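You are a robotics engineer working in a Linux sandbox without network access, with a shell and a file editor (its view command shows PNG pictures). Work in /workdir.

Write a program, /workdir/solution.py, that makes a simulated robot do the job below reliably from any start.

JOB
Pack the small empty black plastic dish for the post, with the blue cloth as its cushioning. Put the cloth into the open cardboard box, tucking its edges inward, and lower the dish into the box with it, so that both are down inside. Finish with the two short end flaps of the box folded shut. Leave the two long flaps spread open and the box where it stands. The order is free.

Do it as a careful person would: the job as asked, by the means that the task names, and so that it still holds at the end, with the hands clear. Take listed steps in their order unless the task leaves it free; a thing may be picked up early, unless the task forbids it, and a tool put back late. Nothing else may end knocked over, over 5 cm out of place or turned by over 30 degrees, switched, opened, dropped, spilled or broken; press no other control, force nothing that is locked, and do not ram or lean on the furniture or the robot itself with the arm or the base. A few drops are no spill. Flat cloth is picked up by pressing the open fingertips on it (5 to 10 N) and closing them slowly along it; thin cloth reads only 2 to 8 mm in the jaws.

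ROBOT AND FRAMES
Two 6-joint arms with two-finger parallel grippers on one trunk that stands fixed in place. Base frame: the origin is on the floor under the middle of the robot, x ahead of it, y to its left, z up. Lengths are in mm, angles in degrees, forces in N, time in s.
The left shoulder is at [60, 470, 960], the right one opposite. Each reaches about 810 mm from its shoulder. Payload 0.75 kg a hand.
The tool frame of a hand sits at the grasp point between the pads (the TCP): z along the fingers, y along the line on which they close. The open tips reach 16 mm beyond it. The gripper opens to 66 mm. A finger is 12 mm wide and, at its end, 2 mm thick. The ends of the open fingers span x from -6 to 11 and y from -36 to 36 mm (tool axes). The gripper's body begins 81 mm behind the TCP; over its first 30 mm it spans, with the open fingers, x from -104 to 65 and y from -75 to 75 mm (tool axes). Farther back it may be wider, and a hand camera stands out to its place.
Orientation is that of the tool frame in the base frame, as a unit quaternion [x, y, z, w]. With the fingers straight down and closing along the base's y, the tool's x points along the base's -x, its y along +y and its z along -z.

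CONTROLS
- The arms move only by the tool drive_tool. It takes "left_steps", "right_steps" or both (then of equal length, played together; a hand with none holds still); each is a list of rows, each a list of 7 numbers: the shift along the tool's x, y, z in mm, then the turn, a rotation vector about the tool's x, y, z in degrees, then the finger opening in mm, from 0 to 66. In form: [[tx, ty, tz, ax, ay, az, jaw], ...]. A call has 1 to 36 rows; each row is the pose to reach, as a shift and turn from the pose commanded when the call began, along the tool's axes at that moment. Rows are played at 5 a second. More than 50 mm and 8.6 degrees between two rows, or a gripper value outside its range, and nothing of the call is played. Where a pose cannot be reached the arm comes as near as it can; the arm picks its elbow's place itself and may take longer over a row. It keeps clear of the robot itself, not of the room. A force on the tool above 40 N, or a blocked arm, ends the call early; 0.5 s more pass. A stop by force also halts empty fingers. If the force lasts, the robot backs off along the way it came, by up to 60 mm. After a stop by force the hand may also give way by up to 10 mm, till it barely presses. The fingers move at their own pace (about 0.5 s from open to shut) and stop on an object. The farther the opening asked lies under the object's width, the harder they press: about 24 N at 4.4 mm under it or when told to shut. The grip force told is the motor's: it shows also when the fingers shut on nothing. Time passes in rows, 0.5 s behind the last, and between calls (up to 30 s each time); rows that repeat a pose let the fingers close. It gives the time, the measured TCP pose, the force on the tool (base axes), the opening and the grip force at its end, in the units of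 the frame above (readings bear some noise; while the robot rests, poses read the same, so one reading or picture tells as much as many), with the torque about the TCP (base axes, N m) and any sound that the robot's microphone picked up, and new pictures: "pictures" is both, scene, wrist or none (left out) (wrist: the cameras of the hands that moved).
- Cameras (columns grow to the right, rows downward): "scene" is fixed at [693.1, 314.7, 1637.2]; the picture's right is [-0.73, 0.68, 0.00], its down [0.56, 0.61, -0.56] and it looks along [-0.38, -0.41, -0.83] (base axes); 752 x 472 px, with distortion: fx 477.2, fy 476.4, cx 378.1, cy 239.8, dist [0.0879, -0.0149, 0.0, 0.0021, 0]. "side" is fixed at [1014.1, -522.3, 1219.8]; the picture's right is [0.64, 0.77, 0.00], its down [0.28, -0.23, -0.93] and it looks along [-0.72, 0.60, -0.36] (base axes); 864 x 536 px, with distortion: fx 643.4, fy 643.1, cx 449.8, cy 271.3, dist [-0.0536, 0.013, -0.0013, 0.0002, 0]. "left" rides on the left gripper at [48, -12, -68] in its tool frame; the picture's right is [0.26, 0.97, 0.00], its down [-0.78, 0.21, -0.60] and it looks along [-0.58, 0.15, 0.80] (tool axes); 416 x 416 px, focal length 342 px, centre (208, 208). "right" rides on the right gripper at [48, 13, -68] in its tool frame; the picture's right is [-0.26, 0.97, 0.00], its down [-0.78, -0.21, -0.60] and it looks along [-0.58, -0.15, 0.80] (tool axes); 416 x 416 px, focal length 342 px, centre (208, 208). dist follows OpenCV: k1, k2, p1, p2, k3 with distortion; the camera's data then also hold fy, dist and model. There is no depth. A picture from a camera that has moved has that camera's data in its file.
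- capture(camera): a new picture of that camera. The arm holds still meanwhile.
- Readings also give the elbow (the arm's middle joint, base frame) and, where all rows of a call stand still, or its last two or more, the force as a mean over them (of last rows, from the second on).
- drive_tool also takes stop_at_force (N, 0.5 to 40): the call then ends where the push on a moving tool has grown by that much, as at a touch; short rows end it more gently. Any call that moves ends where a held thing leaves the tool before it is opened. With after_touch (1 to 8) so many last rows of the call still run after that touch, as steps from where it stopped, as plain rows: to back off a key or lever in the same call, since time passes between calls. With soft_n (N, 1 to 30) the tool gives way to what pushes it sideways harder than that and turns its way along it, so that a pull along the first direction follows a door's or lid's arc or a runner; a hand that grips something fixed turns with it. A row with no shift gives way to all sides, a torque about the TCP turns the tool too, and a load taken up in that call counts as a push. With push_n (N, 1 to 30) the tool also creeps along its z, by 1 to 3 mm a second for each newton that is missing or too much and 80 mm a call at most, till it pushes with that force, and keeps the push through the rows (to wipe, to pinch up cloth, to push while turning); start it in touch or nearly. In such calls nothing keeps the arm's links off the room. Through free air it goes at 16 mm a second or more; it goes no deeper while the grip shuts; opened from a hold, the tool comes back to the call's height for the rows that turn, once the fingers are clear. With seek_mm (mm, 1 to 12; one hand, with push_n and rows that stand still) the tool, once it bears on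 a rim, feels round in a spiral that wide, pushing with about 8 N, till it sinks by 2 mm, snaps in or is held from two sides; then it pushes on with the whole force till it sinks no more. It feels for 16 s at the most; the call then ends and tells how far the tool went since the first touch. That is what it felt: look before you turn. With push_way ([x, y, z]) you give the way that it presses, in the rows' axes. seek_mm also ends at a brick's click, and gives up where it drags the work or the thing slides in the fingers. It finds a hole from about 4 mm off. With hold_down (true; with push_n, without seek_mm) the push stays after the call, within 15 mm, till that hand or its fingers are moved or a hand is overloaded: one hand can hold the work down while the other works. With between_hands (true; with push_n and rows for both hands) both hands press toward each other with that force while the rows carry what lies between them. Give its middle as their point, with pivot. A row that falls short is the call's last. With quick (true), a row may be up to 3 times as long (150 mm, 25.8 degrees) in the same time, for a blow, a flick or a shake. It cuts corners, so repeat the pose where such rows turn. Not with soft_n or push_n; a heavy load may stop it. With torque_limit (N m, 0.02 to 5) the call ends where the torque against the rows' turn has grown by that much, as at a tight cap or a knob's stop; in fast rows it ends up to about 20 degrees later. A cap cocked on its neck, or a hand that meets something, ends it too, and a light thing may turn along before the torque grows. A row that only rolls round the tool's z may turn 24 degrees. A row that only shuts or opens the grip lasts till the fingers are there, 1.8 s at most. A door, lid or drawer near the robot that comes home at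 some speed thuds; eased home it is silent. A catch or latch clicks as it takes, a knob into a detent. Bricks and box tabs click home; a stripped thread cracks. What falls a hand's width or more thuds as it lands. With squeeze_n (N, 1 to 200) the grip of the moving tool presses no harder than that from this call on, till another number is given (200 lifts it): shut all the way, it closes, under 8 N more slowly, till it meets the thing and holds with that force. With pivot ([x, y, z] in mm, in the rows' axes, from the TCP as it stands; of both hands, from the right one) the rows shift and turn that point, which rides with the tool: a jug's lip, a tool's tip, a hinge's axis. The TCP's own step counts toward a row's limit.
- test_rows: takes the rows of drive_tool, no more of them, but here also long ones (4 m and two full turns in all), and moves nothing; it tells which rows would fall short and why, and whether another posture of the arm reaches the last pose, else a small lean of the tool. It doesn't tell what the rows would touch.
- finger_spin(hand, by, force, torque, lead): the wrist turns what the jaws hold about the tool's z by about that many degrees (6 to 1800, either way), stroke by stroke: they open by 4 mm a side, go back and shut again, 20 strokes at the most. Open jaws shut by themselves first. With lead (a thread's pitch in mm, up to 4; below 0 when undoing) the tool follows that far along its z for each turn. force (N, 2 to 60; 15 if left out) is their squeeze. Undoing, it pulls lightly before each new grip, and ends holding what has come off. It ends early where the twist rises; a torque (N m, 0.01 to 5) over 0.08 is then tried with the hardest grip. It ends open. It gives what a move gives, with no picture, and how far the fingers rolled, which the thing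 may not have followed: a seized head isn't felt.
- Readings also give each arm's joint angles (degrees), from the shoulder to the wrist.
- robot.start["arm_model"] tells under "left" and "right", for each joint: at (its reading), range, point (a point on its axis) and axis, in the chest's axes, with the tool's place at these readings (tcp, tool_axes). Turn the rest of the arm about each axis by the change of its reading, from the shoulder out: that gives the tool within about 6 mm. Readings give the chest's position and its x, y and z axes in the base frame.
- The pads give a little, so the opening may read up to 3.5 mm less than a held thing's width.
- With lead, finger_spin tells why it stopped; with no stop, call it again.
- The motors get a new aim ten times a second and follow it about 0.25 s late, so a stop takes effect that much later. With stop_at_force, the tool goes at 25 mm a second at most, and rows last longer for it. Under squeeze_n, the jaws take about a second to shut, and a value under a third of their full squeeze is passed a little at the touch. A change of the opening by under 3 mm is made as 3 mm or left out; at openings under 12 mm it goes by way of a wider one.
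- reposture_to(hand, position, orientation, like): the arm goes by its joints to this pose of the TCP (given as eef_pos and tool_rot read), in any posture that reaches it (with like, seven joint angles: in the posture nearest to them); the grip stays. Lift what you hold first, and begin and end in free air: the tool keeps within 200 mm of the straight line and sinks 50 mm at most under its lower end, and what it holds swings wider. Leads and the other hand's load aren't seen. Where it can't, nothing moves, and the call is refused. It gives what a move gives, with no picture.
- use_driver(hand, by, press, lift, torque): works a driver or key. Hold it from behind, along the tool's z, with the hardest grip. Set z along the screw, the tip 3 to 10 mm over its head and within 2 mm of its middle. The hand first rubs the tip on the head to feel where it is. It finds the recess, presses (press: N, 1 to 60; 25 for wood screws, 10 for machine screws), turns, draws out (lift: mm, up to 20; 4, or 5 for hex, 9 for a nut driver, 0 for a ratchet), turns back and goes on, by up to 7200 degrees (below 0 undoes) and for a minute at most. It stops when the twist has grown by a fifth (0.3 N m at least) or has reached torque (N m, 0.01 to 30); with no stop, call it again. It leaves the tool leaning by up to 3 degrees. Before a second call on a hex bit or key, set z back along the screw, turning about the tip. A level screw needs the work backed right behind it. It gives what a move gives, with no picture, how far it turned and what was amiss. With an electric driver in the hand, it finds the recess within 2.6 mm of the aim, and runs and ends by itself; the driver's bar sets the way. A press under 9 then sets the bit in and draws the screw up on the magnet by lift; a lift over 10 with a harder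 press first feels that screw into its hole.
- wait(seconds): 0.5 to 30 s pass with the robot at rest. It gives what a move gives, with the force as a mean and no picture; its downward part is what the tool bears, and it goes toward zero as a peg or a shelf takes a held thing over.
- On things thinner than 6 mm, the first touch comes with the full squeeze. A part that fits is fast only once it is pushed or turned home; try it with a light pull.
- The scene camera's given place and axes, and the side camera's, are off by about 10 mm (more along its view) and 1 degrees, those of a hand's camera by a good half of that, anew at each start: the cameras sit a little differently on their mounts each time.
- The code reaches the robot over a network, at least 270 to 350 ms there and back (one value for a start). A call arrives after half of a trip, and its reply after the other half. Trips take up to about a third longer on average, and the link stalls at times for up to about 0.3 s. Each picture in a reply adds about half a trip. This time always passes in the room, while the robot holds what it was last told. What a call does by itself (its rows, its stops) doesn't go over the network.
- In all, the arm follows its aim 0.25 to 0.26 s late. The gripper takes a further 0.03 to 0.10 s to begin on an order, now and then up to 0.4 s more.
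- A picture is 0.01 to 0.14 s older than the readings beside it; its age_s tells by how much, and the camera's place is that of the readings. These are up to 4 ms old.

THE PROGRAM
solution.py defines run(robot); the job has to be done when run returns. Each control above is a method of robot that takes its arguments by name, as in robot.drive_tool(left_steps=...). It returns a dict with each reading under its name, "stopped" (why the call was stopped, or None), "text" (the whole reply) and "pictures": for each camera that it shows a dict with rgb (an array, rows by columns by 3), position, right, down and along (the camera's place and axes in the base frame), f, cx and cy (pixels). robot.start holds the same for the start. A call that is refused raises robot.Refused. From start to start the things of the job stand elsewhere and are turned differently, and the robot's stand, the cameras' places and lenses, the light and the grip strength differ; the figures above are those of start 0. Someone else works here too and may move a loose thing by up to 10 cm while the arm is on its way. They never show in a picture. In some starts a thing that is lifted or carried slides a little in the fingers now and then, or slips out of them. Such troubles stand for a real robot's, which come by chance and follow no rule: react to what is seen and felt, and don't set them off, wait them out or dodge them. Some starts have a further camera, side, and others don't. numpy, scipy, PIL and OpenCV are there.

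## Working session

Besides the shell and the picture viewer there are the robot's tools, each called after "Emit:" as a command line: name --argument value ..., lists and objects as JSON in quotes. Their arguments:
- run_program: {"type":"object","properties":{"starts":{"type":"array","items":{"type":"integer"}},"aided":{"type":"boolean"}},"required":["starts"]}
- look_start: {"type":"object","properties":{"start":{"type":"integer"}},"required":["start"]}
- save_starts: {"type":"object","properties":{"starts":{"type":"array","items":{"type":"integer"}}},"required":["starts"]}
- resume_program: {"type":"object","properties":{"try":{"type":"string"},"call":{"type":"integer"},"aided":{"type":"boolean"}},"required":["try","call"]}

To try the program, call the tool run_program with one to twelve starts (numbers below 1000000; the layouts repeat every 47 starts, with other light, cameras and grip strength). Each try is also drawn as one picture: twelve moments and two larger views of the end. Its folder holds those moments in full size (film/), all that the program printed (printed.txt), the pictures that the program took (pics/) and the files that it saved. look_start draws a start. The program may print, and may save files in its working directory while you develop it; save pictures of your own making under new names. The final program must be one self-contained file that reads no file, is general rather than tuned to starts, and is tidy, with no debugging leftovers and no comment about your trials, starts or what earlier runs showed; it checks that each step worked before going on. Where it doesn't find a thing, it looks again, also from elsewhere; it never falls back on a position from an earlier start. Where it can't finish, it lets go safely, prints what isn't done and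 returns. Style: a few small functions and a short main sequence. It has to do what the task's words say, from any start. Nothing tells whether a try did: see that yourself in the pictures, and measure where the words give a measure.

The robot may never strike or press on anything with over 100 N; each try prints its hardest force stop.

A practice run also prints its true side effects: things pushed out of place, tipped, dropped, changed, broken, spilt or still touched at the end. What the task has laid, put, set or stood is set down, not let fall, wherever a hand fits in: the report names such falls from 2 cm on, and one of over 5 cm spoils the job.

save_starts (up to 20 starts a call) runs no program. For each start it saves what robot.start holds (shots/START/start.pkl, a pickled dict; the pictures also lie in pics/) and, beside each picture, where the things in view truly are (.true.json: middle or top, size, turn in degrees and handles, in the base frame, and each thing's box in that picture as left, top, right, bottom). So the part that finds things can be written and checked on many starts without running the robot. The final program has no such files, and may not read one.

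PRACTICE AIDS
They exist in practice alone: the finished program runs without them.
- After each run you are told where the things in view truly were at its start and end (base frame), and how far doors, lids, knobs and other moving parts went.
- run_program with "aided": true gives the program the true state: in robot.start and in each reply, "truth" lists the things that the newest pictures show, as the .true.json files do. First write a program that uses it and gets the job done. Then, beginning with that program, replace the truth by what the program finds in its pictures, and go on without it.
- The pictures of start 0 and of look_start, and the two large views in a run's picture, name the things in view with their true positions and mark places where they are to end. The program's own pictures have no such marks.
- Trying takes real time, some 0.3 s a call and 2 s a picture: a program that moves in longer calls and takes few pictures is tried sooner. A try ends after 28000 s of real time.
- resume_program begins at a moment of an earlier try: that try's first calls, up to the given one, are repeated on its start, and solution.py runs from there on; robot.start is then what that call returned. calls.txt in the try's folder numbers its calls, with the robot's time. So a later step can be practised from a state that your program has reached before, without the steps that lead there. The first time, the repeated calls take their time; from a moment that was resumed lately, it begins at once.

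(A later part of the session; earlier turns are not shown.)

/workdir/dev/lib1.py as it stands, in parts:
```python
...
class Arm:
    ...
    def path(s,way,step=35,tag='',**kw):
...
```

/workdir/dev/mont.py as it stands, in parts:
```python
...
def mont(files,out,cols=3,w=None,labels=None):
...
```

```bash
cd /workdir && cat dev/tab.py && python3 dev/tab.py 2>/dev/null | head -60; cat shots/0/pics/000_scene.true.json | head -c 3500
```

```text
import json,pickle,glob,os,numpy as np
for s in sorted(int(x) for x in os.listdir('shots')):
    T={}
    for c in ['left','right','side','scene']:
        f=f'shots/{s}/pics/000_{c}.true.json'
        if os.path.exists(f):
            for t in json.load(open(f))['things']: T[t['name']]=t
    st=pickle.load(open(f'shots/{s}/start.pkl','rb'))
    b=T['open cardboard box'];c=T['wiping cloth'];d=T['small plastic tub']
    cc=np.array(c['own_corners']);e=cc[1]-cc[0];e2=cc[2]-cc[1]
    fl=[T[n+' box flap']['now'] for n in('left','right','rear','front')]
    print(s,'box',b['centre'],b['size'],b['yaw'],'| cloth',c['centre'],int(np.linalg.norm(e)),int(np.linalg.norm(e2)),int(np.degrees(np.arctan2(e[1],e[0]))),'| tub',d['centre'],d['size'],d['yaw'],fl,'side' in st['pictures'], [n for n in T if n not in ('wiping cloth','box','small plastic tub','open cardboard box') and 'flap' not in n])
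0 box [343.0, -61.0, 804.0] [208.0, 116.0, 86.0] 40.0 | cloth [573.0, -179.0, 764.0] 260 263 -130 | tub [513.0, 127.0, 780.0] [78.0, 122.0, 38.0] -59.0 [-30.0, -30.0, -80.0, -80.0] True []
1 box [372.0, -2.0, 804.0] [208.0, 116.0, 86.0] -90.0 | cloth [632.0, -21.0, 764.0] 260 262 -85 | tub [392.0, 185.0, 780.0] [78.0, 122.0, 38.0] -5.0 [-30.0, -30.0, -80.0, -80.0] True []
2 box [401.0, -8.0, 804.0] [208.0, 116.0, 86.0] -127.0 | cloth [608.0, -144.0, 764.0] 259 262 -130 | tub [540.0, 141.0, 780.0] [78.0, 122.0, 38.0] 73.0 [-30.0, -30.0, -80.0, -80.0] True []
3 box [419.0, -45.0, 804.0] [208.0, 116.0, 86.0] -41.0 | cloth [573.0, -250.0, 764.0] 260 262 -130 | tub [569.0, 49.0, 780.0] [78.0, 122.0, 38.0] 25.0 [-30.0, -30.0, -80.0, -80.0] True []
4 box [386.0, -85.0, 804.0] [208.0, 116.0, 86.0] -161.0 | cloth [573.0, -250.0, 764.0] 260 262 -130 | tub [542.0, 96.0, 780.0] [78.0, 122.0, 38.0] -29.0 [-30.0, -30.0, -80.0, -80.0] True []
5 box [367.0, -60.0, 804.0] [208.0, 116.0, 86.0] 35.0 | cloth [573.0, -179.0, 764.0] 260 262 -130 | tub [548.0, 111.0, 780.0] [78.0, 122.0, 38.0] 171.0 [-30.0, -30.0, -80.0, -80.0] True []
6 box [418.0, -53.0, 804.0] [208.0, 116.0, 86.0] -159.0 | cloth [608.0, -214.0, 764.0] 259 262 -130 | tub [624.0, 67.0, 780.0] [78.0, 122.0, 38.0] 83.0 [-30.0, -30.0, -80.0, -80.0] True []
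7 box [389.0, -35.0, 804.0] [208.0, 116.0, 86.0] -135.0 | cloth [573.0, -179.0, 764.0] 260 262 -130 | tub [499.0, 139.0, 780.0] [78.0, 122.0, 38.0] -23.0 [-30.0, -30.0, -80.0, -80.0] True []
8 box [355.0, -30.0, 804.0] [208.0, 116.0, 86.0] 51.0 | cloth [573.0, -179.0, 764.0] 260 262 -130 | tub [493.0, 91.0, 780.0] [78.0, 122.0, 38.0] -126.0 [-30.0, -30.0, -80.0, -80.0] True []
9 box [394.0, -64.0, 804.0] [208.0, 116.0, 86.0] 16.0 | cloth [608.0, -214.0, 764.0] 259 262 -130 | tub [623.0, 91.0, 780.0] [78.0, 122.0, 38.0] -105.0 [-30.0, -30.0, -80.0, -80.0] True []
10 box [379.0, 3.0, 804.0] [208.0, 116.0, 86.0] 45.0 | cloth [573.0, -179.0, 764.0] 260 262 -130 | tub [542.0, 115.0, 780.0] [78.0, 122.0, 38.0] -103.0 [-30.0, -30.0, -80.0, -80.0] True []
11 box [375.0, -23.0, 804.0] [208.0, 116.0, 86.0] -131.0 | cloth [573.0, -179.0, 764.0] 260 262 -130 | tub [500.0, 153.0, 780.0] [78.0, 122.0, 38.0] 150.0 [-30.0, -30.0, -80.0, -80.0] True []
12 box [421.0, 74.0, 804.0] [208.0, 116.0, 86.0] 105.0 | cloth [682.0, 128.0, 764.0] 260 262 -85 | tub [530.0, 338.0, 780.0] [78.0, 122.0, 38.0] -1.0 [-30.0, -30.0, -80.0, -80.0] True []
13 box [419.0, -31.0, 804.0] [208.0, 116.0, 86.0] -152.0 | cloth [608.0, -214.0, 764.0] 259 262 -130 | tub [595.0, 116.0, 780.0] [78.0, 122.0, 38.0] 133.0 [-30.0, -30.0, -80.0, -80.0] True []
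14 box [474.0, 41.0, 804.0] [208.0, 116.0, 86.0] 62.0 | cloth [732.0, 78.0, 764.0] 260 262 -85 | tub [573.0, 284.0, 780.0] [78.0, 122.0, 38.0] -101.0 [-30.0, -30.0, -80.0, -80.0] True []
15 box [429.0, -88.0, 804.0] [208.0, 116.0, 86.0] -123.0 | cloth [644.0, -250.0, 764.0] 260 262 -130 | tub [610.0, 83.0, 780.0] [78.0, 122.0, 38.0] -178.0 [-30.0, -30.0, -80.0, -80.0] True []
16 box [422.0, -12.0, 804.0] [208.0, 116.0, 86.0] 44.0 | cloth [573.0, -179.0, 764.0] 260 262 -130 | tub [614.0, 69.0, 780.0] [78.0, 122.0, 38.0] 47.0 [-30.0, -30.0, -80.0, -80.0] True []
17 box [382.0, -42.0, 804.0] [208.0, 116.0, 86.0] -122.0 | cloth [573.0, -179.0, 764.0] 260 263 -130 | tub [586.0, 152.0, 780.0] [78.0, 122.0, 38.0] -136.0 [-30.0, -30.0, -80.0, -80.0] True []
18 box [342.0, -87.0, 804.0] [208.0, 116.0, 86.0] -131.0 | cloth [573.0, -179.0, 764.0] 260 262 -130 | tub [478.0, 54.0, 780.0] [78.0, 122.0, 38.0] 74.0 [-30.0, -30.0, -80.0, -80.0] True []
19 box [345.0, -69.0, 804.0] [208.0, 116.0, 86.0] 26.0 | cloth [573.0, -179.0, 764.0] 260 262 -130 | tub [552.0, 110.0, 780.0] [78.0, 122.0, 38.0] 13.0 [-30.0, -30.0, -80.0, -80.0] True []
20 box [337.0, -60.0, 804.0] [208.0, 116.0, 86.0] -121.0 | cloth [573.0, -179.0, 764.0] 260 263 -130 | tub [600.0, 103.0, 780.0] [78.0, 122.0, 38.0] -178.0 [-30.0, -30.0, -80.0, -80.0] True []
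21 box [331.0, -136.0, 804.0] [208.0, 116.0, 86.0] 75.0 | cloth [573.0, -250.0, 764.0] 260 262 -130 | tub [524.0, 35.0, 780.0] [78.0, 122.0, 38.0] 84.0 [-30.0, -30.0, -80.0, -80.0] True []
22 box [419.0, -8.0, 804.0] [208.0, 116.0, 86.0] 43.0 | cloth [644.0, -179.0, 764.0] 260 262 -130 | tub [544.0, 111.0, 780.0] [78.0, 122.0, 38.0] -132.0 [-30.0, -30.0, -80.0, -80.0] True []
23 box [351.0, -116.0, 804.0] [208.0, 116.0, 86.0] 76.0 | cloth [573.0, -250.0, 764.0] 260 262 -130 | tub [519.0, 96.0, 780.0] [78.0, 122.0, 38.0] -32.0 [-30.0, -30.0, -80.0, -80.0] True []
24 box [472.0, 23.0, 804.0] [208.0, 116.0, 86.0] 87.0 | cloth [682.0, 129.0, 764.0] 260 262 -85 | tub [583.0, 354.0, 780.0] [78.0, 122.0, 38.0] -73.0 [-30.0, -30.0, -80.0, -80.0] True []
25 box [367.0, -42.0, 804.0] [208.0, 116.0, 86.0] 33.0 | cloth [608.0, -144.0, 764.0] 259 262 -130 | tub [580.0, 192.0, 780.0] [78.0, 122.0, 38.0] -101.0 [-30.0, -30.0, -80.0, -80.0] True []
26 box [374.0, -111.0, 804.0] [208.0, 116.0, 86.0] -150.0 | cloth [608.0, -214.0, 764.0] 259 262 -130 | tub [561.0, 58.0, 780.0] [78.0, 122.0, 38.0] -39.0 [-30.0, -30.0, -80.0, -80.0] True []
27 box [410.0, -49.0, 804.0] [208.0, 116.0, 86.0] 137.0 | cloth [608.0, -214.0, 764.0] 259 262 -130 | tub [539.0, 48.0, 780.0] [78.0, 122.0, 38.0] 51.0 [-30.0, -30.0, -80.0, -80.0] True []
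28 box [331.0, -153.0, 804.0] [208.0, 116.0, 86.0] 61.0 | cloth [573.0, -250.0, 764.0] 260 262 -130 | tub [508.0, 43.0, 780.0] [78.0, 122.0, 38.0] 47.0 [-30.0, -30.0, -80.0, -80.0] True []
29 box [419.0, -13.0, 804.0] [208.0, 116.0, 86.0] 41.0 | cloth [608.0, -144.0, 764.0] 259 262 -130 | tub [585.0, 140.0, 780.0] [78.0, 122.0, 38.0] -24.0 [-30.0, -30.0, -80.0, -80.0] True []
30 box [395.0, -6.0, 804.0] [208.0, 116.0, 86.0] -137.0 | cloth [573.0, -179.0, 764.0] 260 262 -130 | tub [505.0, 160.0, 780.0] [78.0, 122.0, 38.0] 149.0 [-30.0, -30.0, -80.0, -80.0] True []
31 box [424.0, -49.0, 804.0] [208.0, 116.0, 86.0] -118.0 | cloth [608.0, -214.0, 764.0] 259 262 -130 | tub [577.0, 57.0, 780.0] [78.0, 122.0, 38.0] -143.0 [-30.0, -30.0, -80.0, -80.0] True []
32 box [376.0, -144.0, 804.0] [208.0, 116.0, 86.0] 35.0 | cloth [573.0, -320.0, 764.0] 260 262 -130 | tub [620.0, -66.0, 780.0] [78.0, 122.0, 38.0] 8.0 [-30.0, -30.0, -80.0, -80.0] True []
33 box [356.0, -15.0, 804.0] [208.0, 116.0, 86.0] 41.0 | cloth [608.0, -144.0, 764.0] 259 262 -130 | tub [564.0, 199.0, 780.0] [78.0, 122.0, 38.0] 137.0 [-30.0, -30.0, -80.0, -80.0] True []
34 box [331.0, -64.0, 804.0] [208.0, 116.0, 86.0] 25.0 | cloth [573.0, -179.0, 764.0] 260 262 -130 | tub [620.0, 76.0, 780.0] [78.0, 122.0, 38.0] -33.0 [-30.0, -30.0, -80.0, -80.0] True []
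35 box [429.0, -21.0, 804.0] [208.0, 116.0, 86.0] 47.0 | cloth [608.0, -214.0, 764.0] 259 262 -130 | tub [544.0, 118.0, 780.0] [78.0, 122.0, 38.0] 61.0 [-30.0, -30.0, -80.0, -80.0] True []
36 box [396.0, -52.0, 804.0] [208.0, 116.0, 86.0] -141.0 | cloth [573.0, -179.0, 764.0] 260 262 -130 | tub [518.0, 95.0, 780.0] [78.0, 122.0, 38.0] 131.0 [-30.0, -30.0, -80.0, -80.0] True []
37 box [451.0, -13.0, 804.0] [208.0, 116.0, 86.0] 72.0 | cloth [644.0, -179.0, 764.0] 260 263 -130 | tub [581.0, 141.0, 780.0] [78.0, 122.0, 38.0] -51.0 [-30.0, -30.0, -80.0, -80.0] True []
38 box [423.0, 75.0, 804.0] [208.0, 116.0, 86.0] -113.0 | cloth [682.0, 128.0, 764.0] 260 262 -85 | tub [577.0, 350.0, 780.0] [78.0, 122.0, 38.0] -6.0 [-30.0, -30.0, -80.0, -80.0] True []
39 box [359.0, -91.0, 804.0] [208.0, 116.0, 86.0] -151.0 | cloth [573.0, -250.0, 764.0] 260 262 -130 | tub [508.0, 70.0, 780.0] [78.0, 122.0, 38.0] 57.0 [-30.0, -30.0, -80.0, -80.0] True []
40 box [340.0, -115.0, 804.0] [208.0, 116.0, 86.0] 18.0 | cloth [573.0, -250.0, 764.0] 260 262 -130 | tub [523.0, 83.0, 780.0] [78.0, 122.0, 38.0] -166.0 [-30.0, -30.0, -80.0, -80.0] True []
41 box [330.0, 263.0, 804.0] [208.0, 116.0, 86.0] -123.0 | cloth [582.0, 329.0, 764.0] 260 262 -85 | tub [348.0, 542.0, 780.0] [78.0, 122.0, 38.0] 3.0 [-30.0, -30.0, -80.0, -80.0] True []
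42 box [417.0, -38.0, 804.0] [208.0, 116.0, 86.0] 18.0 | cloth [608.0, -214.0, 764.0] 259 262 -130 | tub [598.0, 118.0, 780.0] [78.0, 122.0, 38.0] -115.0 [-30.0, -30.0, -80.0, -80.0] True []
43 box [471.0, -41.0, 804.0] [208.0, 116.0, 86.0] 45.0 | cloth [644.0, -179.0, 764.0] 260 263 -130 | tub [562.0, 145.0, 780.0] [78.0, 122.0, 38.0] -135.0 [-30.0, -30.0, -80.0, -80.0] True []
44 box [342.0, -94.0, 804.0] [208.0, 116.0, 86.0] -122.0 | cloth [573.0, -250.0, 764.0] 260 262 -130 | tub [587.0, 30.0, 780.0] [78.0, 122.0, 38.0] 37.0 [-30.0, -30.0, -80.0, -80.0] True []
45 box [329.0, 175.0, 804.0] [208.0, 116.0, 86.0] -62.0 | cloth [582.0, 229.0, 764.0] 260 262 -85 | tub [471.0, 444.0, 780.0] [78.0, 122.0, 38.0] 118.0 [-30.0, -30.0, -80.0, -80.0] True []
46 box [375.0, -5.0, 804.0] [208.0, 116.0, 86.0] -130.0 | cloth [573.0, -179.0, 764.0] 260 262 -130 | tub [518.0, 129.0, 780.0] [78.0, 122.0, 38.0] -16.0 [-30.0, -30.0, -80.0, -80.0] True []
47 box [343.0, -62.0, 804.0] [208.0, 116.0, 86.0] 40.0 | cloth [573.0, -179.0, 764.0] 260 262 -130 | tub [513.0, 127.0, 780.0] [78.0, 122.0, 38.0] -59.0 [-30.0, -30.0, -80.0, -80.0] True []
48 box [372.0, -2.0, 804.0] [208.0, 116.0, 86.0] -90.0 | cloth [632.0, -22.0, 764.0] 260 262 -85 | tub [392.0, 185.0, 780.0] [78.0, 122.0, 38.0] -5.0 [-30.0, -30.0, -80.0, -80.0] True []
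49 box [401.0, -8.0, 804.0] [208.0, 116.0, 86.0] -127.0 | cloth [608.0, -144.0, 764.0] 259 262 -130 | tub [540.0, 141.0, 780.0] [78.0, 122.0, 38.0] 73.0 [-30.0, -30.0, -80.0, -80.0] True []
50 box [419.0, -45.0, 804.0] [208.0, 116.0, 86.0] -41.0 | cloth [573.0, -250.0, 764.0] 260 262 -130 | tub [569.0, 49.0, 780.0] [78.0, 122.0, 38.0] 25.0 [-30.0, -30.0, -80.0, -80.0] True []
51 box [386.0, -85.0, 804.0] [208.0, 116.0, 86.0] -161.0 | cloth [573.0, -250.0, 764.0] 260 262 -130 | tub [542.0, 96.0, 780.0] [78.0, 122.0, 38.0] -29.0 [-30.0, -30.0, -80.0, -80.0] True []
52 box [367.0, -60.0, 804.0] [208.0, 116.0, 86.0] 35.0 | cloth [573.0, -179.0, 764.0] 260 262 -130 | tub [548.0, 111.0, 780.0] [78.0, 122.0, 38.0] 171.0 [-30.0, -30.0, -80.0, -80.0] True []
53 box [418.0, -53.0, 804.0] [208.0, 116.0, 86.0] -159.0 | cloth [608.0, -214.0, 764.0] 259 262 -130 | tub [624.0, 67.0, 780.0] [78.0, 122.0, 38.0] 83.0 [-30.0, -30.0, -80.0, -80.0] True []
54 box [389.0, -35.0, 804.0] [208.0, 116.0, 86.0] -135.0 | cloth [573.0, -179.0, 764.0] 260 262 -130 | tub [499.0, 139.0, 780.0] [78.0, 122.0, 38.0] -23.0 [-30.0, -30.0, -80.0, -80.0] True []
55 box [355.0, -30.0, 804.0] [208.0, 116.0, 86.0] 51.0 | cloth [573.0, -179.0, 764.0] 260 262 -130 | tub [493.0, 91.0, 780.0] [78.0, 122.0, 38.0] -126.0 [-30.0, -30.0, -80.0, -80.0] True []
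56 box [394.0, -64.0, 804.0] [208.0, 116.0, 86.0] 16.0 | cloth [608.0, -214.0, 764.0] 259 262 -130 | tub [623.0, 91.0, 780.0] [78.0, 122.0, 38.0] -105.0 [-30.0, -30.0, -80.0, -80.0] True []
57 box [379.0, 3.0, 804.0] [208.0, 116.0, 86.0] 45.0 | cloth [573.0, -179.0, 764.0] 260 262 -130 | tub [542.0, 115.0, 780.0] [78.0, 122.0, 38.0] -103.0 [-30.0, -30.0, -80.0, -80.0] True []
58 box [375.0, -23.0, 804.0] [208.0, 116.0, 86.0] -131.0 | cloth [573.0, -179.0, 764.0] 260 262 -130 | tub [500.0, 153.0, 780.0] [78.0, 122.0, 38.0] 150.0 [-30.0, -30.0, -80.0, -80.0] True []
59 box [421.0, 74.0, 804.0] [208.0, 116.0, 86.0] 105.0 | cloth [682.0, 128.0, 764.0] 260 262 -85 | tub [530.0, 338.0, 780.0] [78.0, 122.0, 38.0] -1.0 [-30.0, -30.0, -80.0, -80.0] True []
{"time_s": 0.0, "things": [{"name": "wiping cloth", "centre": [573.0, -179.0, 764.0], "corners": [[585.0, -360.0, 764.0], [755.0, -163.0, 765.0], [558.0, 12.0, 764.0], [388.0, -185.0, 765.0]], "top_z": 766.0, "own_corners": [[558.0, 12.0, 764.0], [388.0, -185.0, 765.0], [585.0, -360.0, 764.0], [755.0, -163.0, 765.0]], "lies_open": 1.0, "box": [184, 233, 328, 355]}, {"name": "box", "top": [343.0, -61.0, 767.0], "size": [202.0, 110.0], "yaw": 40.0}, {"name": "small plastic tub", "centre": [513.0, 127.0, 780.0], "size": [78.0, 122.0, 38.0], "yaw": -59.0, "tilt": 0, "foot_top_z": [761.0, 799.0], "box": [355, 338, 415, 417]}, {"name": "left box flap", "centre": [254.0, -136.0, 870.0], "handles": [[247.0, -142.0, 886.0]], "moves": "turns", "axis": [-0.64, 0.76, 0.0], "pivot": [266.0, -127.0, 847.0], "now": -30.0, "shut_open": [90.0, -12.0], "box": [365, 170, 419, 201]}, {"name": "right box flap", "centre": [432.0, 13.0, 870.0], "handles": [[439.0, 19.0, 886.0]], "moves": "turns", "axis": [0.64, -0.76, 0.0], "pivot": [420.0, 4.0, 847.0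], "now": -30.0, "shut_open": [90.0, -12.0], "box": [345, 280, 406, 291]}, {"name": "rear box flap", "centre": [290.0, 1.0, 854.0], "handles": [[278.0, 16.0, 857.0]], "moves": "turns", "axis": [0.76, 0.64, 0.0], "pivot": [308.0, -19.0, 850.0], "now": -80.0, "shut_open": [90.0, -12.0], "box": [408, 199, 444, 289]}, {"name": "front box flap", "centre": [396.0, -124.0, 854.0], "handles": [[408.0, -139.0, 857.0]], "moves": "turns", "axis": [-0.76, -0.64, 0.0], "pivot": [378.0, -104.0, 850.0], "now": -80.0, "shut_open": [90.0, -12.0], "box": [319, 189, 365, 280]}, {"name": "open cardboard box", "centre": [343.0, -61.0, 804.0], "size": [208.0, 116.0, 86.0], "yaw": 40.0, "tilt": 0, "foot_top_z": [761.0, 847.0], "box": [346, 194, 417, 308]}]}
```

View /workdir/start0/pics/000_scene.png

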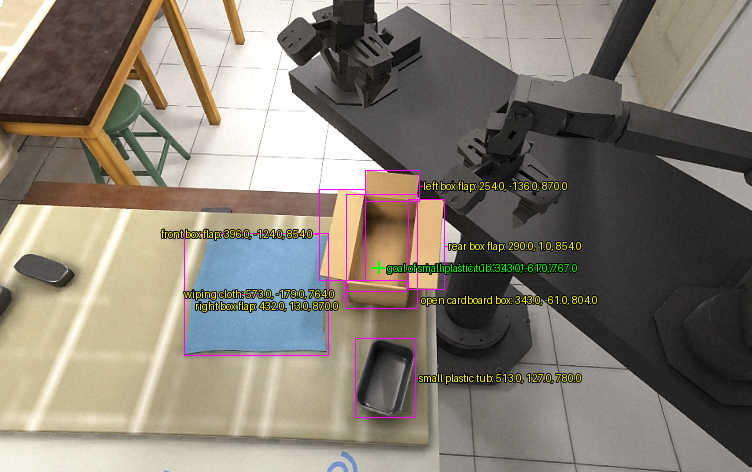

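```bash
cd /workdir && ls runs/005_start4/pics | head -40; ls runs/009_start30/pics; cat dev/mont.py; python3 dev/mont.py dev/m1.png 6 300 runs/009_start30/pics/*_left.png shots/{1,2,3,4,5}/pics/000_right.png
```

```text
000_left.json
000_left.png
000_right.json
000_right.png
000_scene.json
000_scene.png
000_side.json
000_side.png
003_right.json
003_right.png
003_scene.json
003_scene.png
005_right.json
005_right.png
005_scene.json
005_scene.png
006_right.json
006_right.png
006_scene.json
006_scene.png
007_right.json
007_right.png
007_scene.json
007_scene.png
008_right.json
008_right.png
008_scene.json
008_scene.png
009_right.json
009_right.png
009_scene.json
009_scene.png
010_right.json
010_right.png
010_scene.json
010_scene.png
011_right.json
011_right.png
011_scene.json
011_scene.png
000_left.json
000_left.png
000_right.json
000_right.png
000_scene.json
000_scene.png
000_side.json
000_side.png
003_left.json
003_left.png
004_left.json
004_left.png
006_left.json
006_left.png
007_left.json
007_left.png
008_left.json
008_left.png
010_left.json
010_left.png
011_left.json
011_left.png
018_side.json
018_side.png
021_side.json
021_side.png
025_side.json
025_side.png
029_side.json
029_side.png
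import sys,cv2,numpy as np
def mont(files,out,cols=3,w=None,labels=None):
    ims=[cv2.imread(f) if isinstance(f,str) else f for f in files]
    if w is None: w=ims[0].shape[1]
    ims=[cv2.resize(i,(w,int(i.shape[0]*w/i.shape[1])),interpolation=cv2.INTER_AREA) for i in ims]
    h=max(i.shape[0] for i in ims)
    rows=(len(ims)+cols-1)//cols
    M=np.zeros((rows*h,cols*w,3),np.uint8)
    for k,i in enumerate(ims):
        i=i.copy()
        t=labels[k] if labels else (files[k][-28:] if isinstance(files[k],str) else str(k))
        cv2.putText(i,str(t),(3,14),0,0.45,(0,0,255),1)
        M[(k//cols)*h:(k//cols)*h+i.shape[0],(k%cols)*w:(k%cols+1)*w]=i
    cv2.imwrite(out,M)
if __name__=='__main__':
    mont(sys.argv[4:],sys.argv[1],int(sys.argv[2]),int(sys.argv[3]))
```

View /workdir/dev/m1.png

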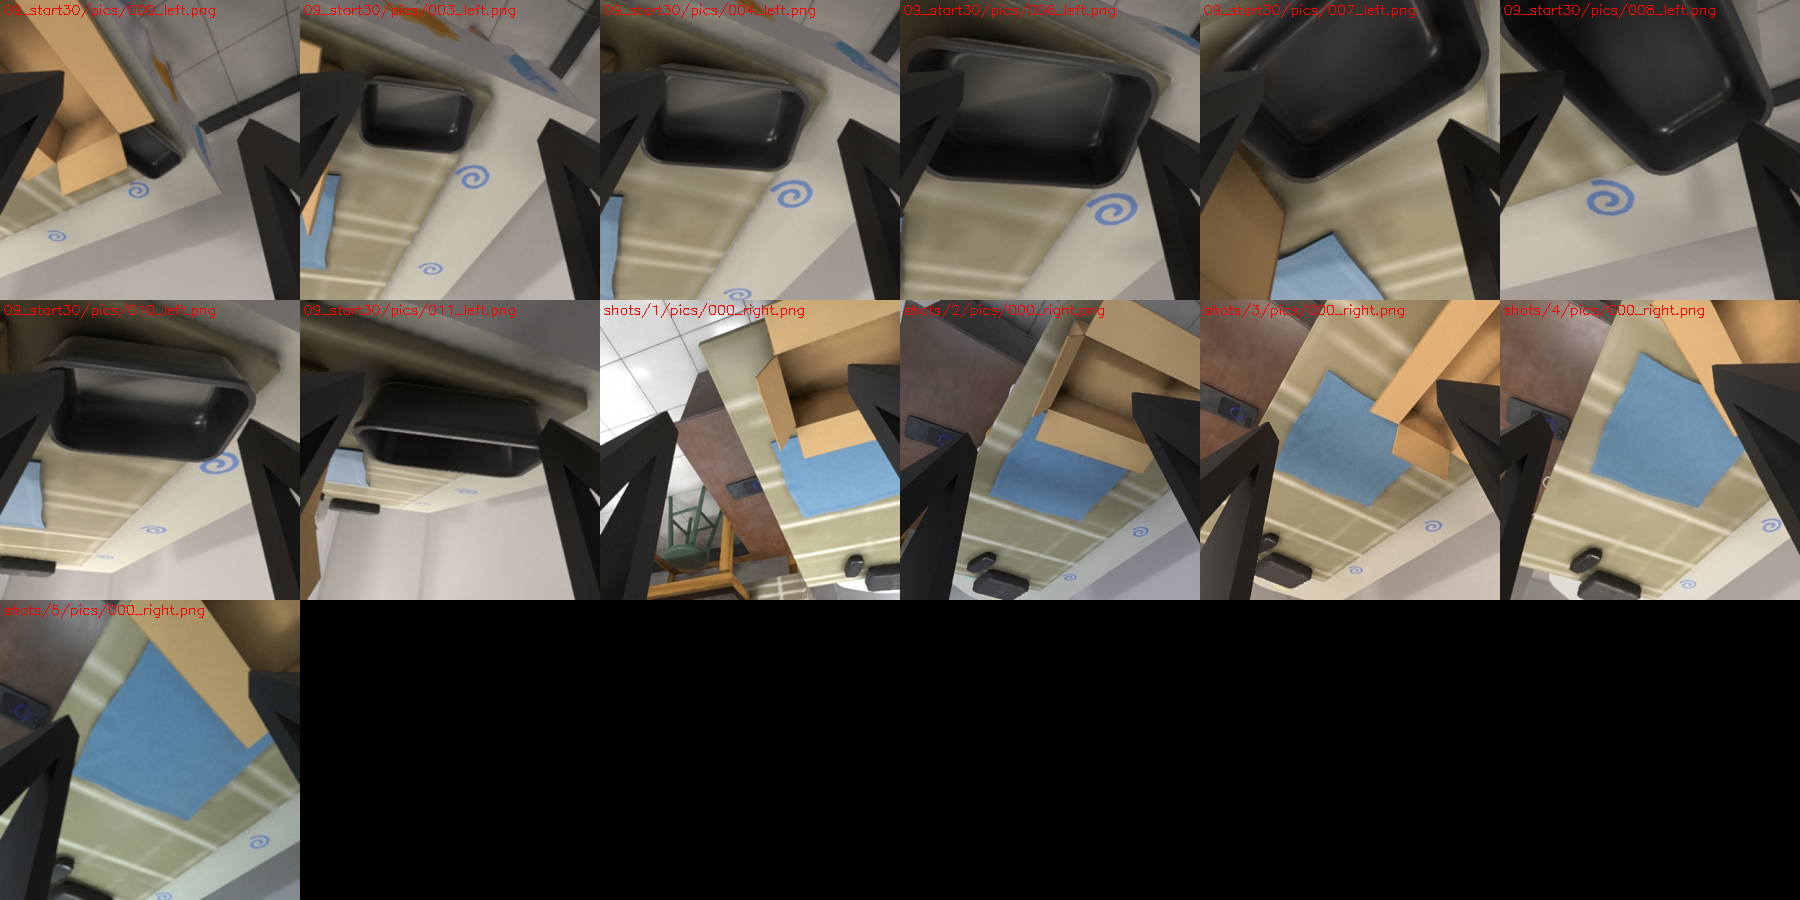

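```bash
cd /workdir && cat > dev/an7.py <<'E'
import sys;sys.path.insert(0,'dev')
from vis0 import *;from mont import mont
ims=[]
for h in('left','right'):
    A=[]
    for s in range(60):
        st=pickle.load(open(f'shots/{s}/start.pkl','rb'));pic=st['pictures'][h];A.append(pic['rgb'])
        if s<3:
            R=Rot.from_quat(st[h+'_tool_rot']).as_matrix();p=np.array(st[h+'_eef_pos'])
            print(h,R.T@(pic['position']-p),(R.T@np.array(pic['along'])*100),pic['f'],pic['cx'],pic['cy'],st[h+'_opening'],[k for k in pic])
    A=np.array(A);m=np.median(A,0).astype(np.uint8)[...,::-1]
    ims+=[m,cv2.cvtColor(np.uint8(255*(A.max(3)<70).mean(0)),cv2.COLOR_GRAY2BGR),np.uint8(255*(A[3][...,::-1]/255)**.5)]
mont(ims,'dev/m1.png',3,624)
E
python3 dev/an7.py
```

```text
left [ 47.5 -12.5 -65.7] [-57.8  15.4  80.1] 341.9 208.0 208.0 66.0 ['position', 'right', 'down', 'along', 'f', 'cx', 'cy', 'age_s', 'rgb']
left [ 47.5 -12.7 -66. ] [-57.9  15.3  80.1] 341.9 208.0 208.0 66.0 ['position', 'right', 'down', 'along', 'f', 'cx', 'cy', 'age_s', 'rgb']
left [ 47.4 -12.7 -66.2] [-57.8  15.4  80.1] 341.9 208.0 208.0 66.0 ['position', 'right', 'down', 'along', 'f', 'cx', 'cy', 'age_s', 'rgb']
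right [ 47.   11.7 -66.9] [-57.8 -15.2  80.2] 341.9 208.0 208.0 66.0 ['position', 'right', 'down', 'along', 'f', 'cx', 'cy', 'age_s', 'rgb']
right [ 47.7  11.7 -67.1] [-57.8 -15.1  80.2] 341.9 208.0 208.0 66.0 ['position', 'right', 'down', 'along', 'f', 'cx', 'cy', 'age_s', 'rgb']
right [ 46.9  12.2 -67.2] [-57.8 -15.1  80.2] 341.9 208.0 208.0 66.0 ['position', 'right', 'down', 'along', 'f', 'cx', 'cy', 'age_s', 'rgb']
```

View /workdir/dev/m1.png

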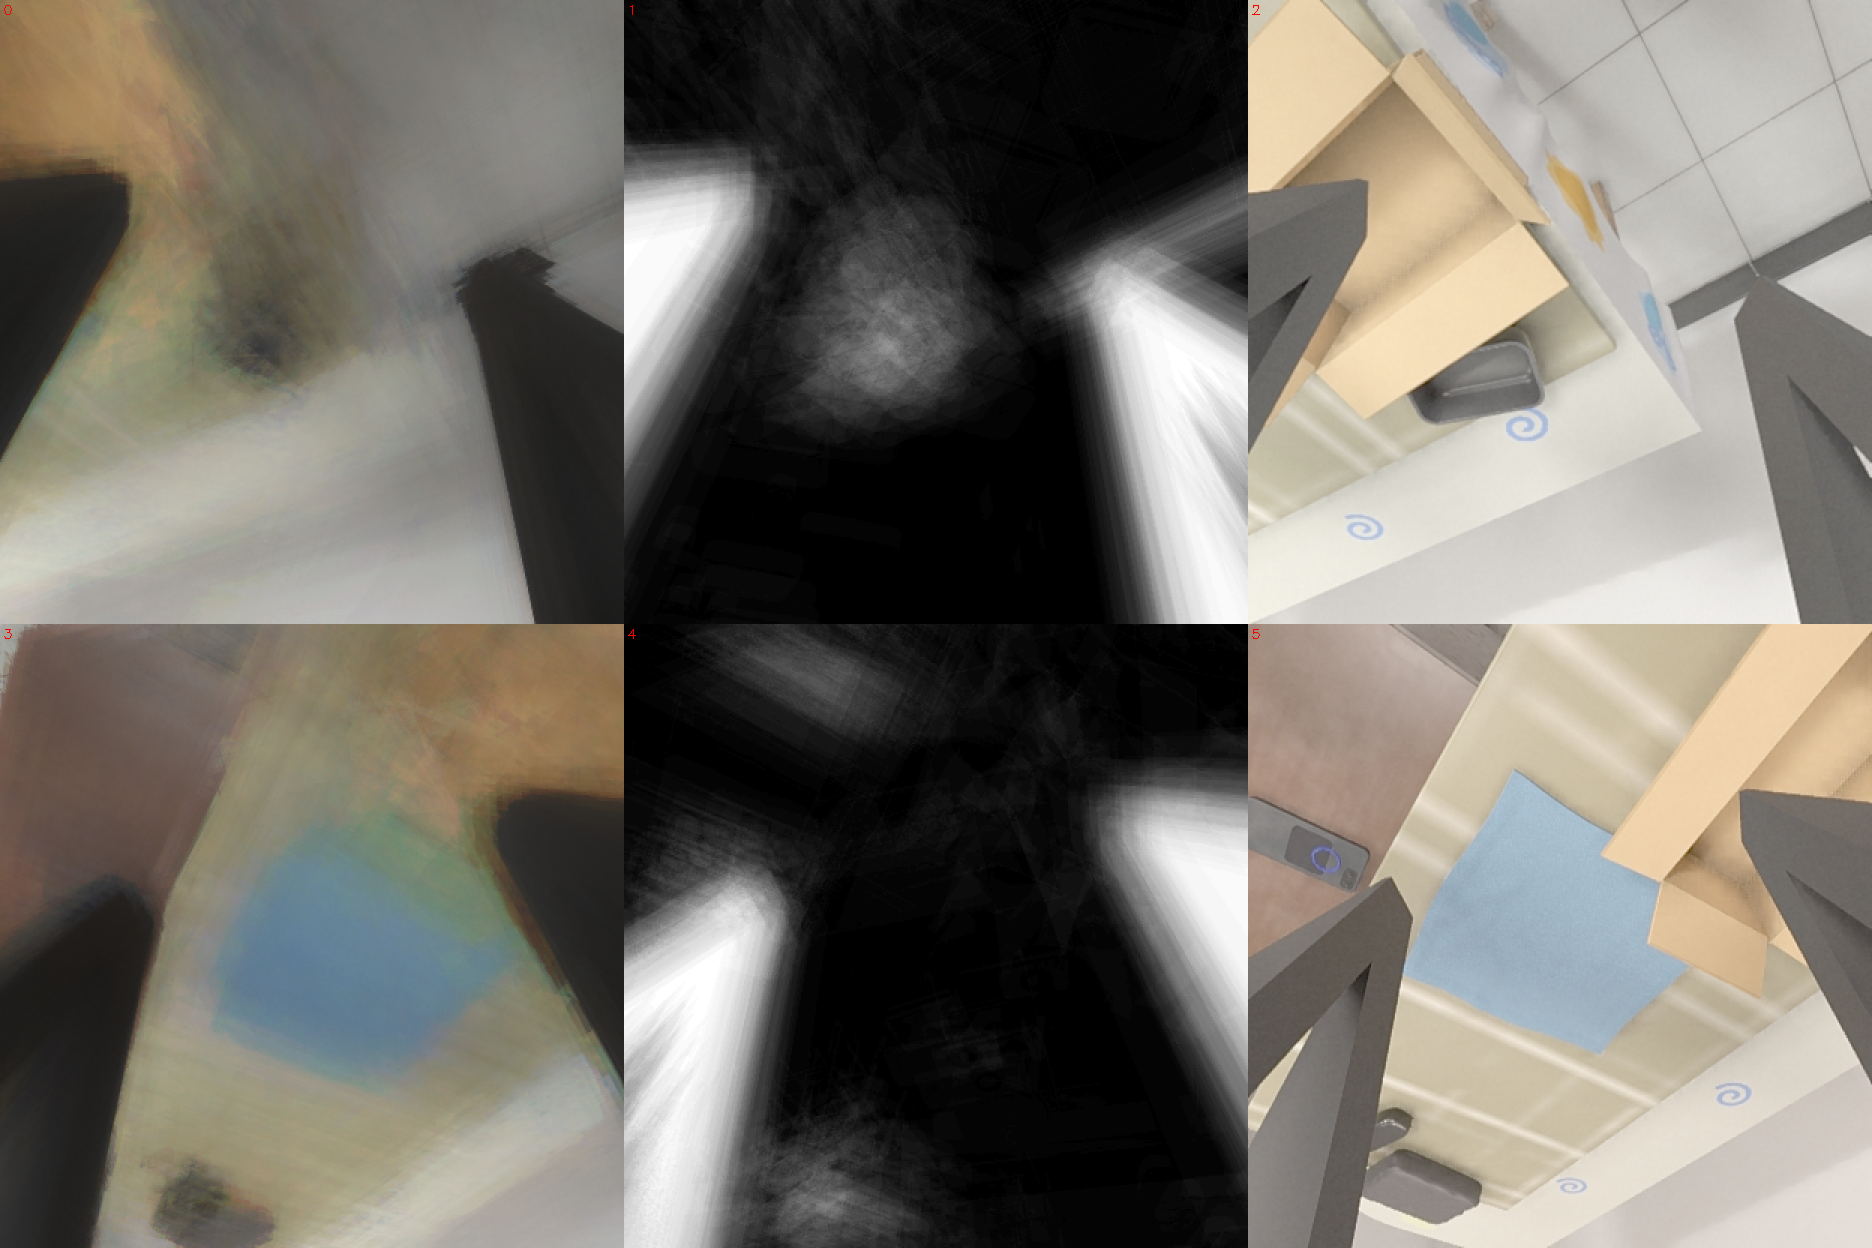

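```bash
cd /workdir && grep -n -i "push\|crept\|creep" runs/005_start4/printed.txt | cut -c1-600 | head; cat runs/005_start4/calls.txt | cut -c1-200 | head -20; python3 - <<'E'
import pickle
st=pickle.load(open('shots/0/start.pkl','rb'))
print(st.keys()); print(st['arm_model']['left'])
E
```

```text
1 2.2 s drive_tool
2 4.5 s drive_tool
3 6.3 s drive_tool
4 8.0 s drive_tool
5 10.4 s drive_tool
6 15.2 s drive_tool
7 17.5 s drive_tool
8 20.5 s drive_tool
9 23.4 s drive_tool
10 26.3 s drive_tool
11 28.4 s drive_tool
12 30.6 s drive_tool
13 32.5 s drive_tool
14 38.7 s drive_tool
15 41.2 s drive_tool
16 41.9 s capture
dict_keys(['stopped', 'text', 't', 'left_eef_pos', 'left_tool_rot', 'left_force', 'left_torque', 'left_opening', 'left_grasp_force', 'left_joint angles', 'left_elbow', 'right_eef_pos', 'right_tool_rot', 'right_force', 'right_torque', 'right_opening', 'right_grasp_force', 'right_joint angles', 'right_elbow', 'chest position', 'chest axes', 'pictures', 'arm_model'])
{'at': [60.09, 13.44, 0.0, 72.68, -0.02, 94.55, 60.0], 'range': [[-175.0, 175.0], [-104.0, 70.0], [0.0, 0.0], [2.0, 178.0], [-175.0, 175.0], [-105.0, 126.0], [-175.0, 175.0]], 'point': [[60.0, 470.0, -48.0], [60.0, 470.0, 0.0], [60.0, 470.0, 0.0], [123.6, 359.4, 278.0], [223.1, 186.4, 291.5], [272.9, 99.9, 298.2], [272.3, 101.0, 193.5]], 'axis': [[0.0, 0.0, -1.0], [0.8668, 0.4986, 0.0], [0.0, 0.0, 0.0], [0.8668, 0.4986, 0.0], [-0.4975, 0.8648, -0.0677], [0.8668, 0.4986, 0.0004], [0.0055, -0.0103, 0.9999]], 'slides': [False, False, False, False, False, False, False], 'tcp': [271.9, 102.0, 98.5], 'tool_axes': [[-1.0, 0.0007, 0.0047], [0.0007, 0.9999, 0.0103], [-0.0047, 0.0103, -0.9999]]}
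```

```bash
cd /workdir && python3 dev/mont.py dev/m1.png 4 470 runs/005_start4/pics/0{05,06,07,08,09,10,11}_scene.png runs/005_start4/pics/011_right.png
```

```text
(no output)
```

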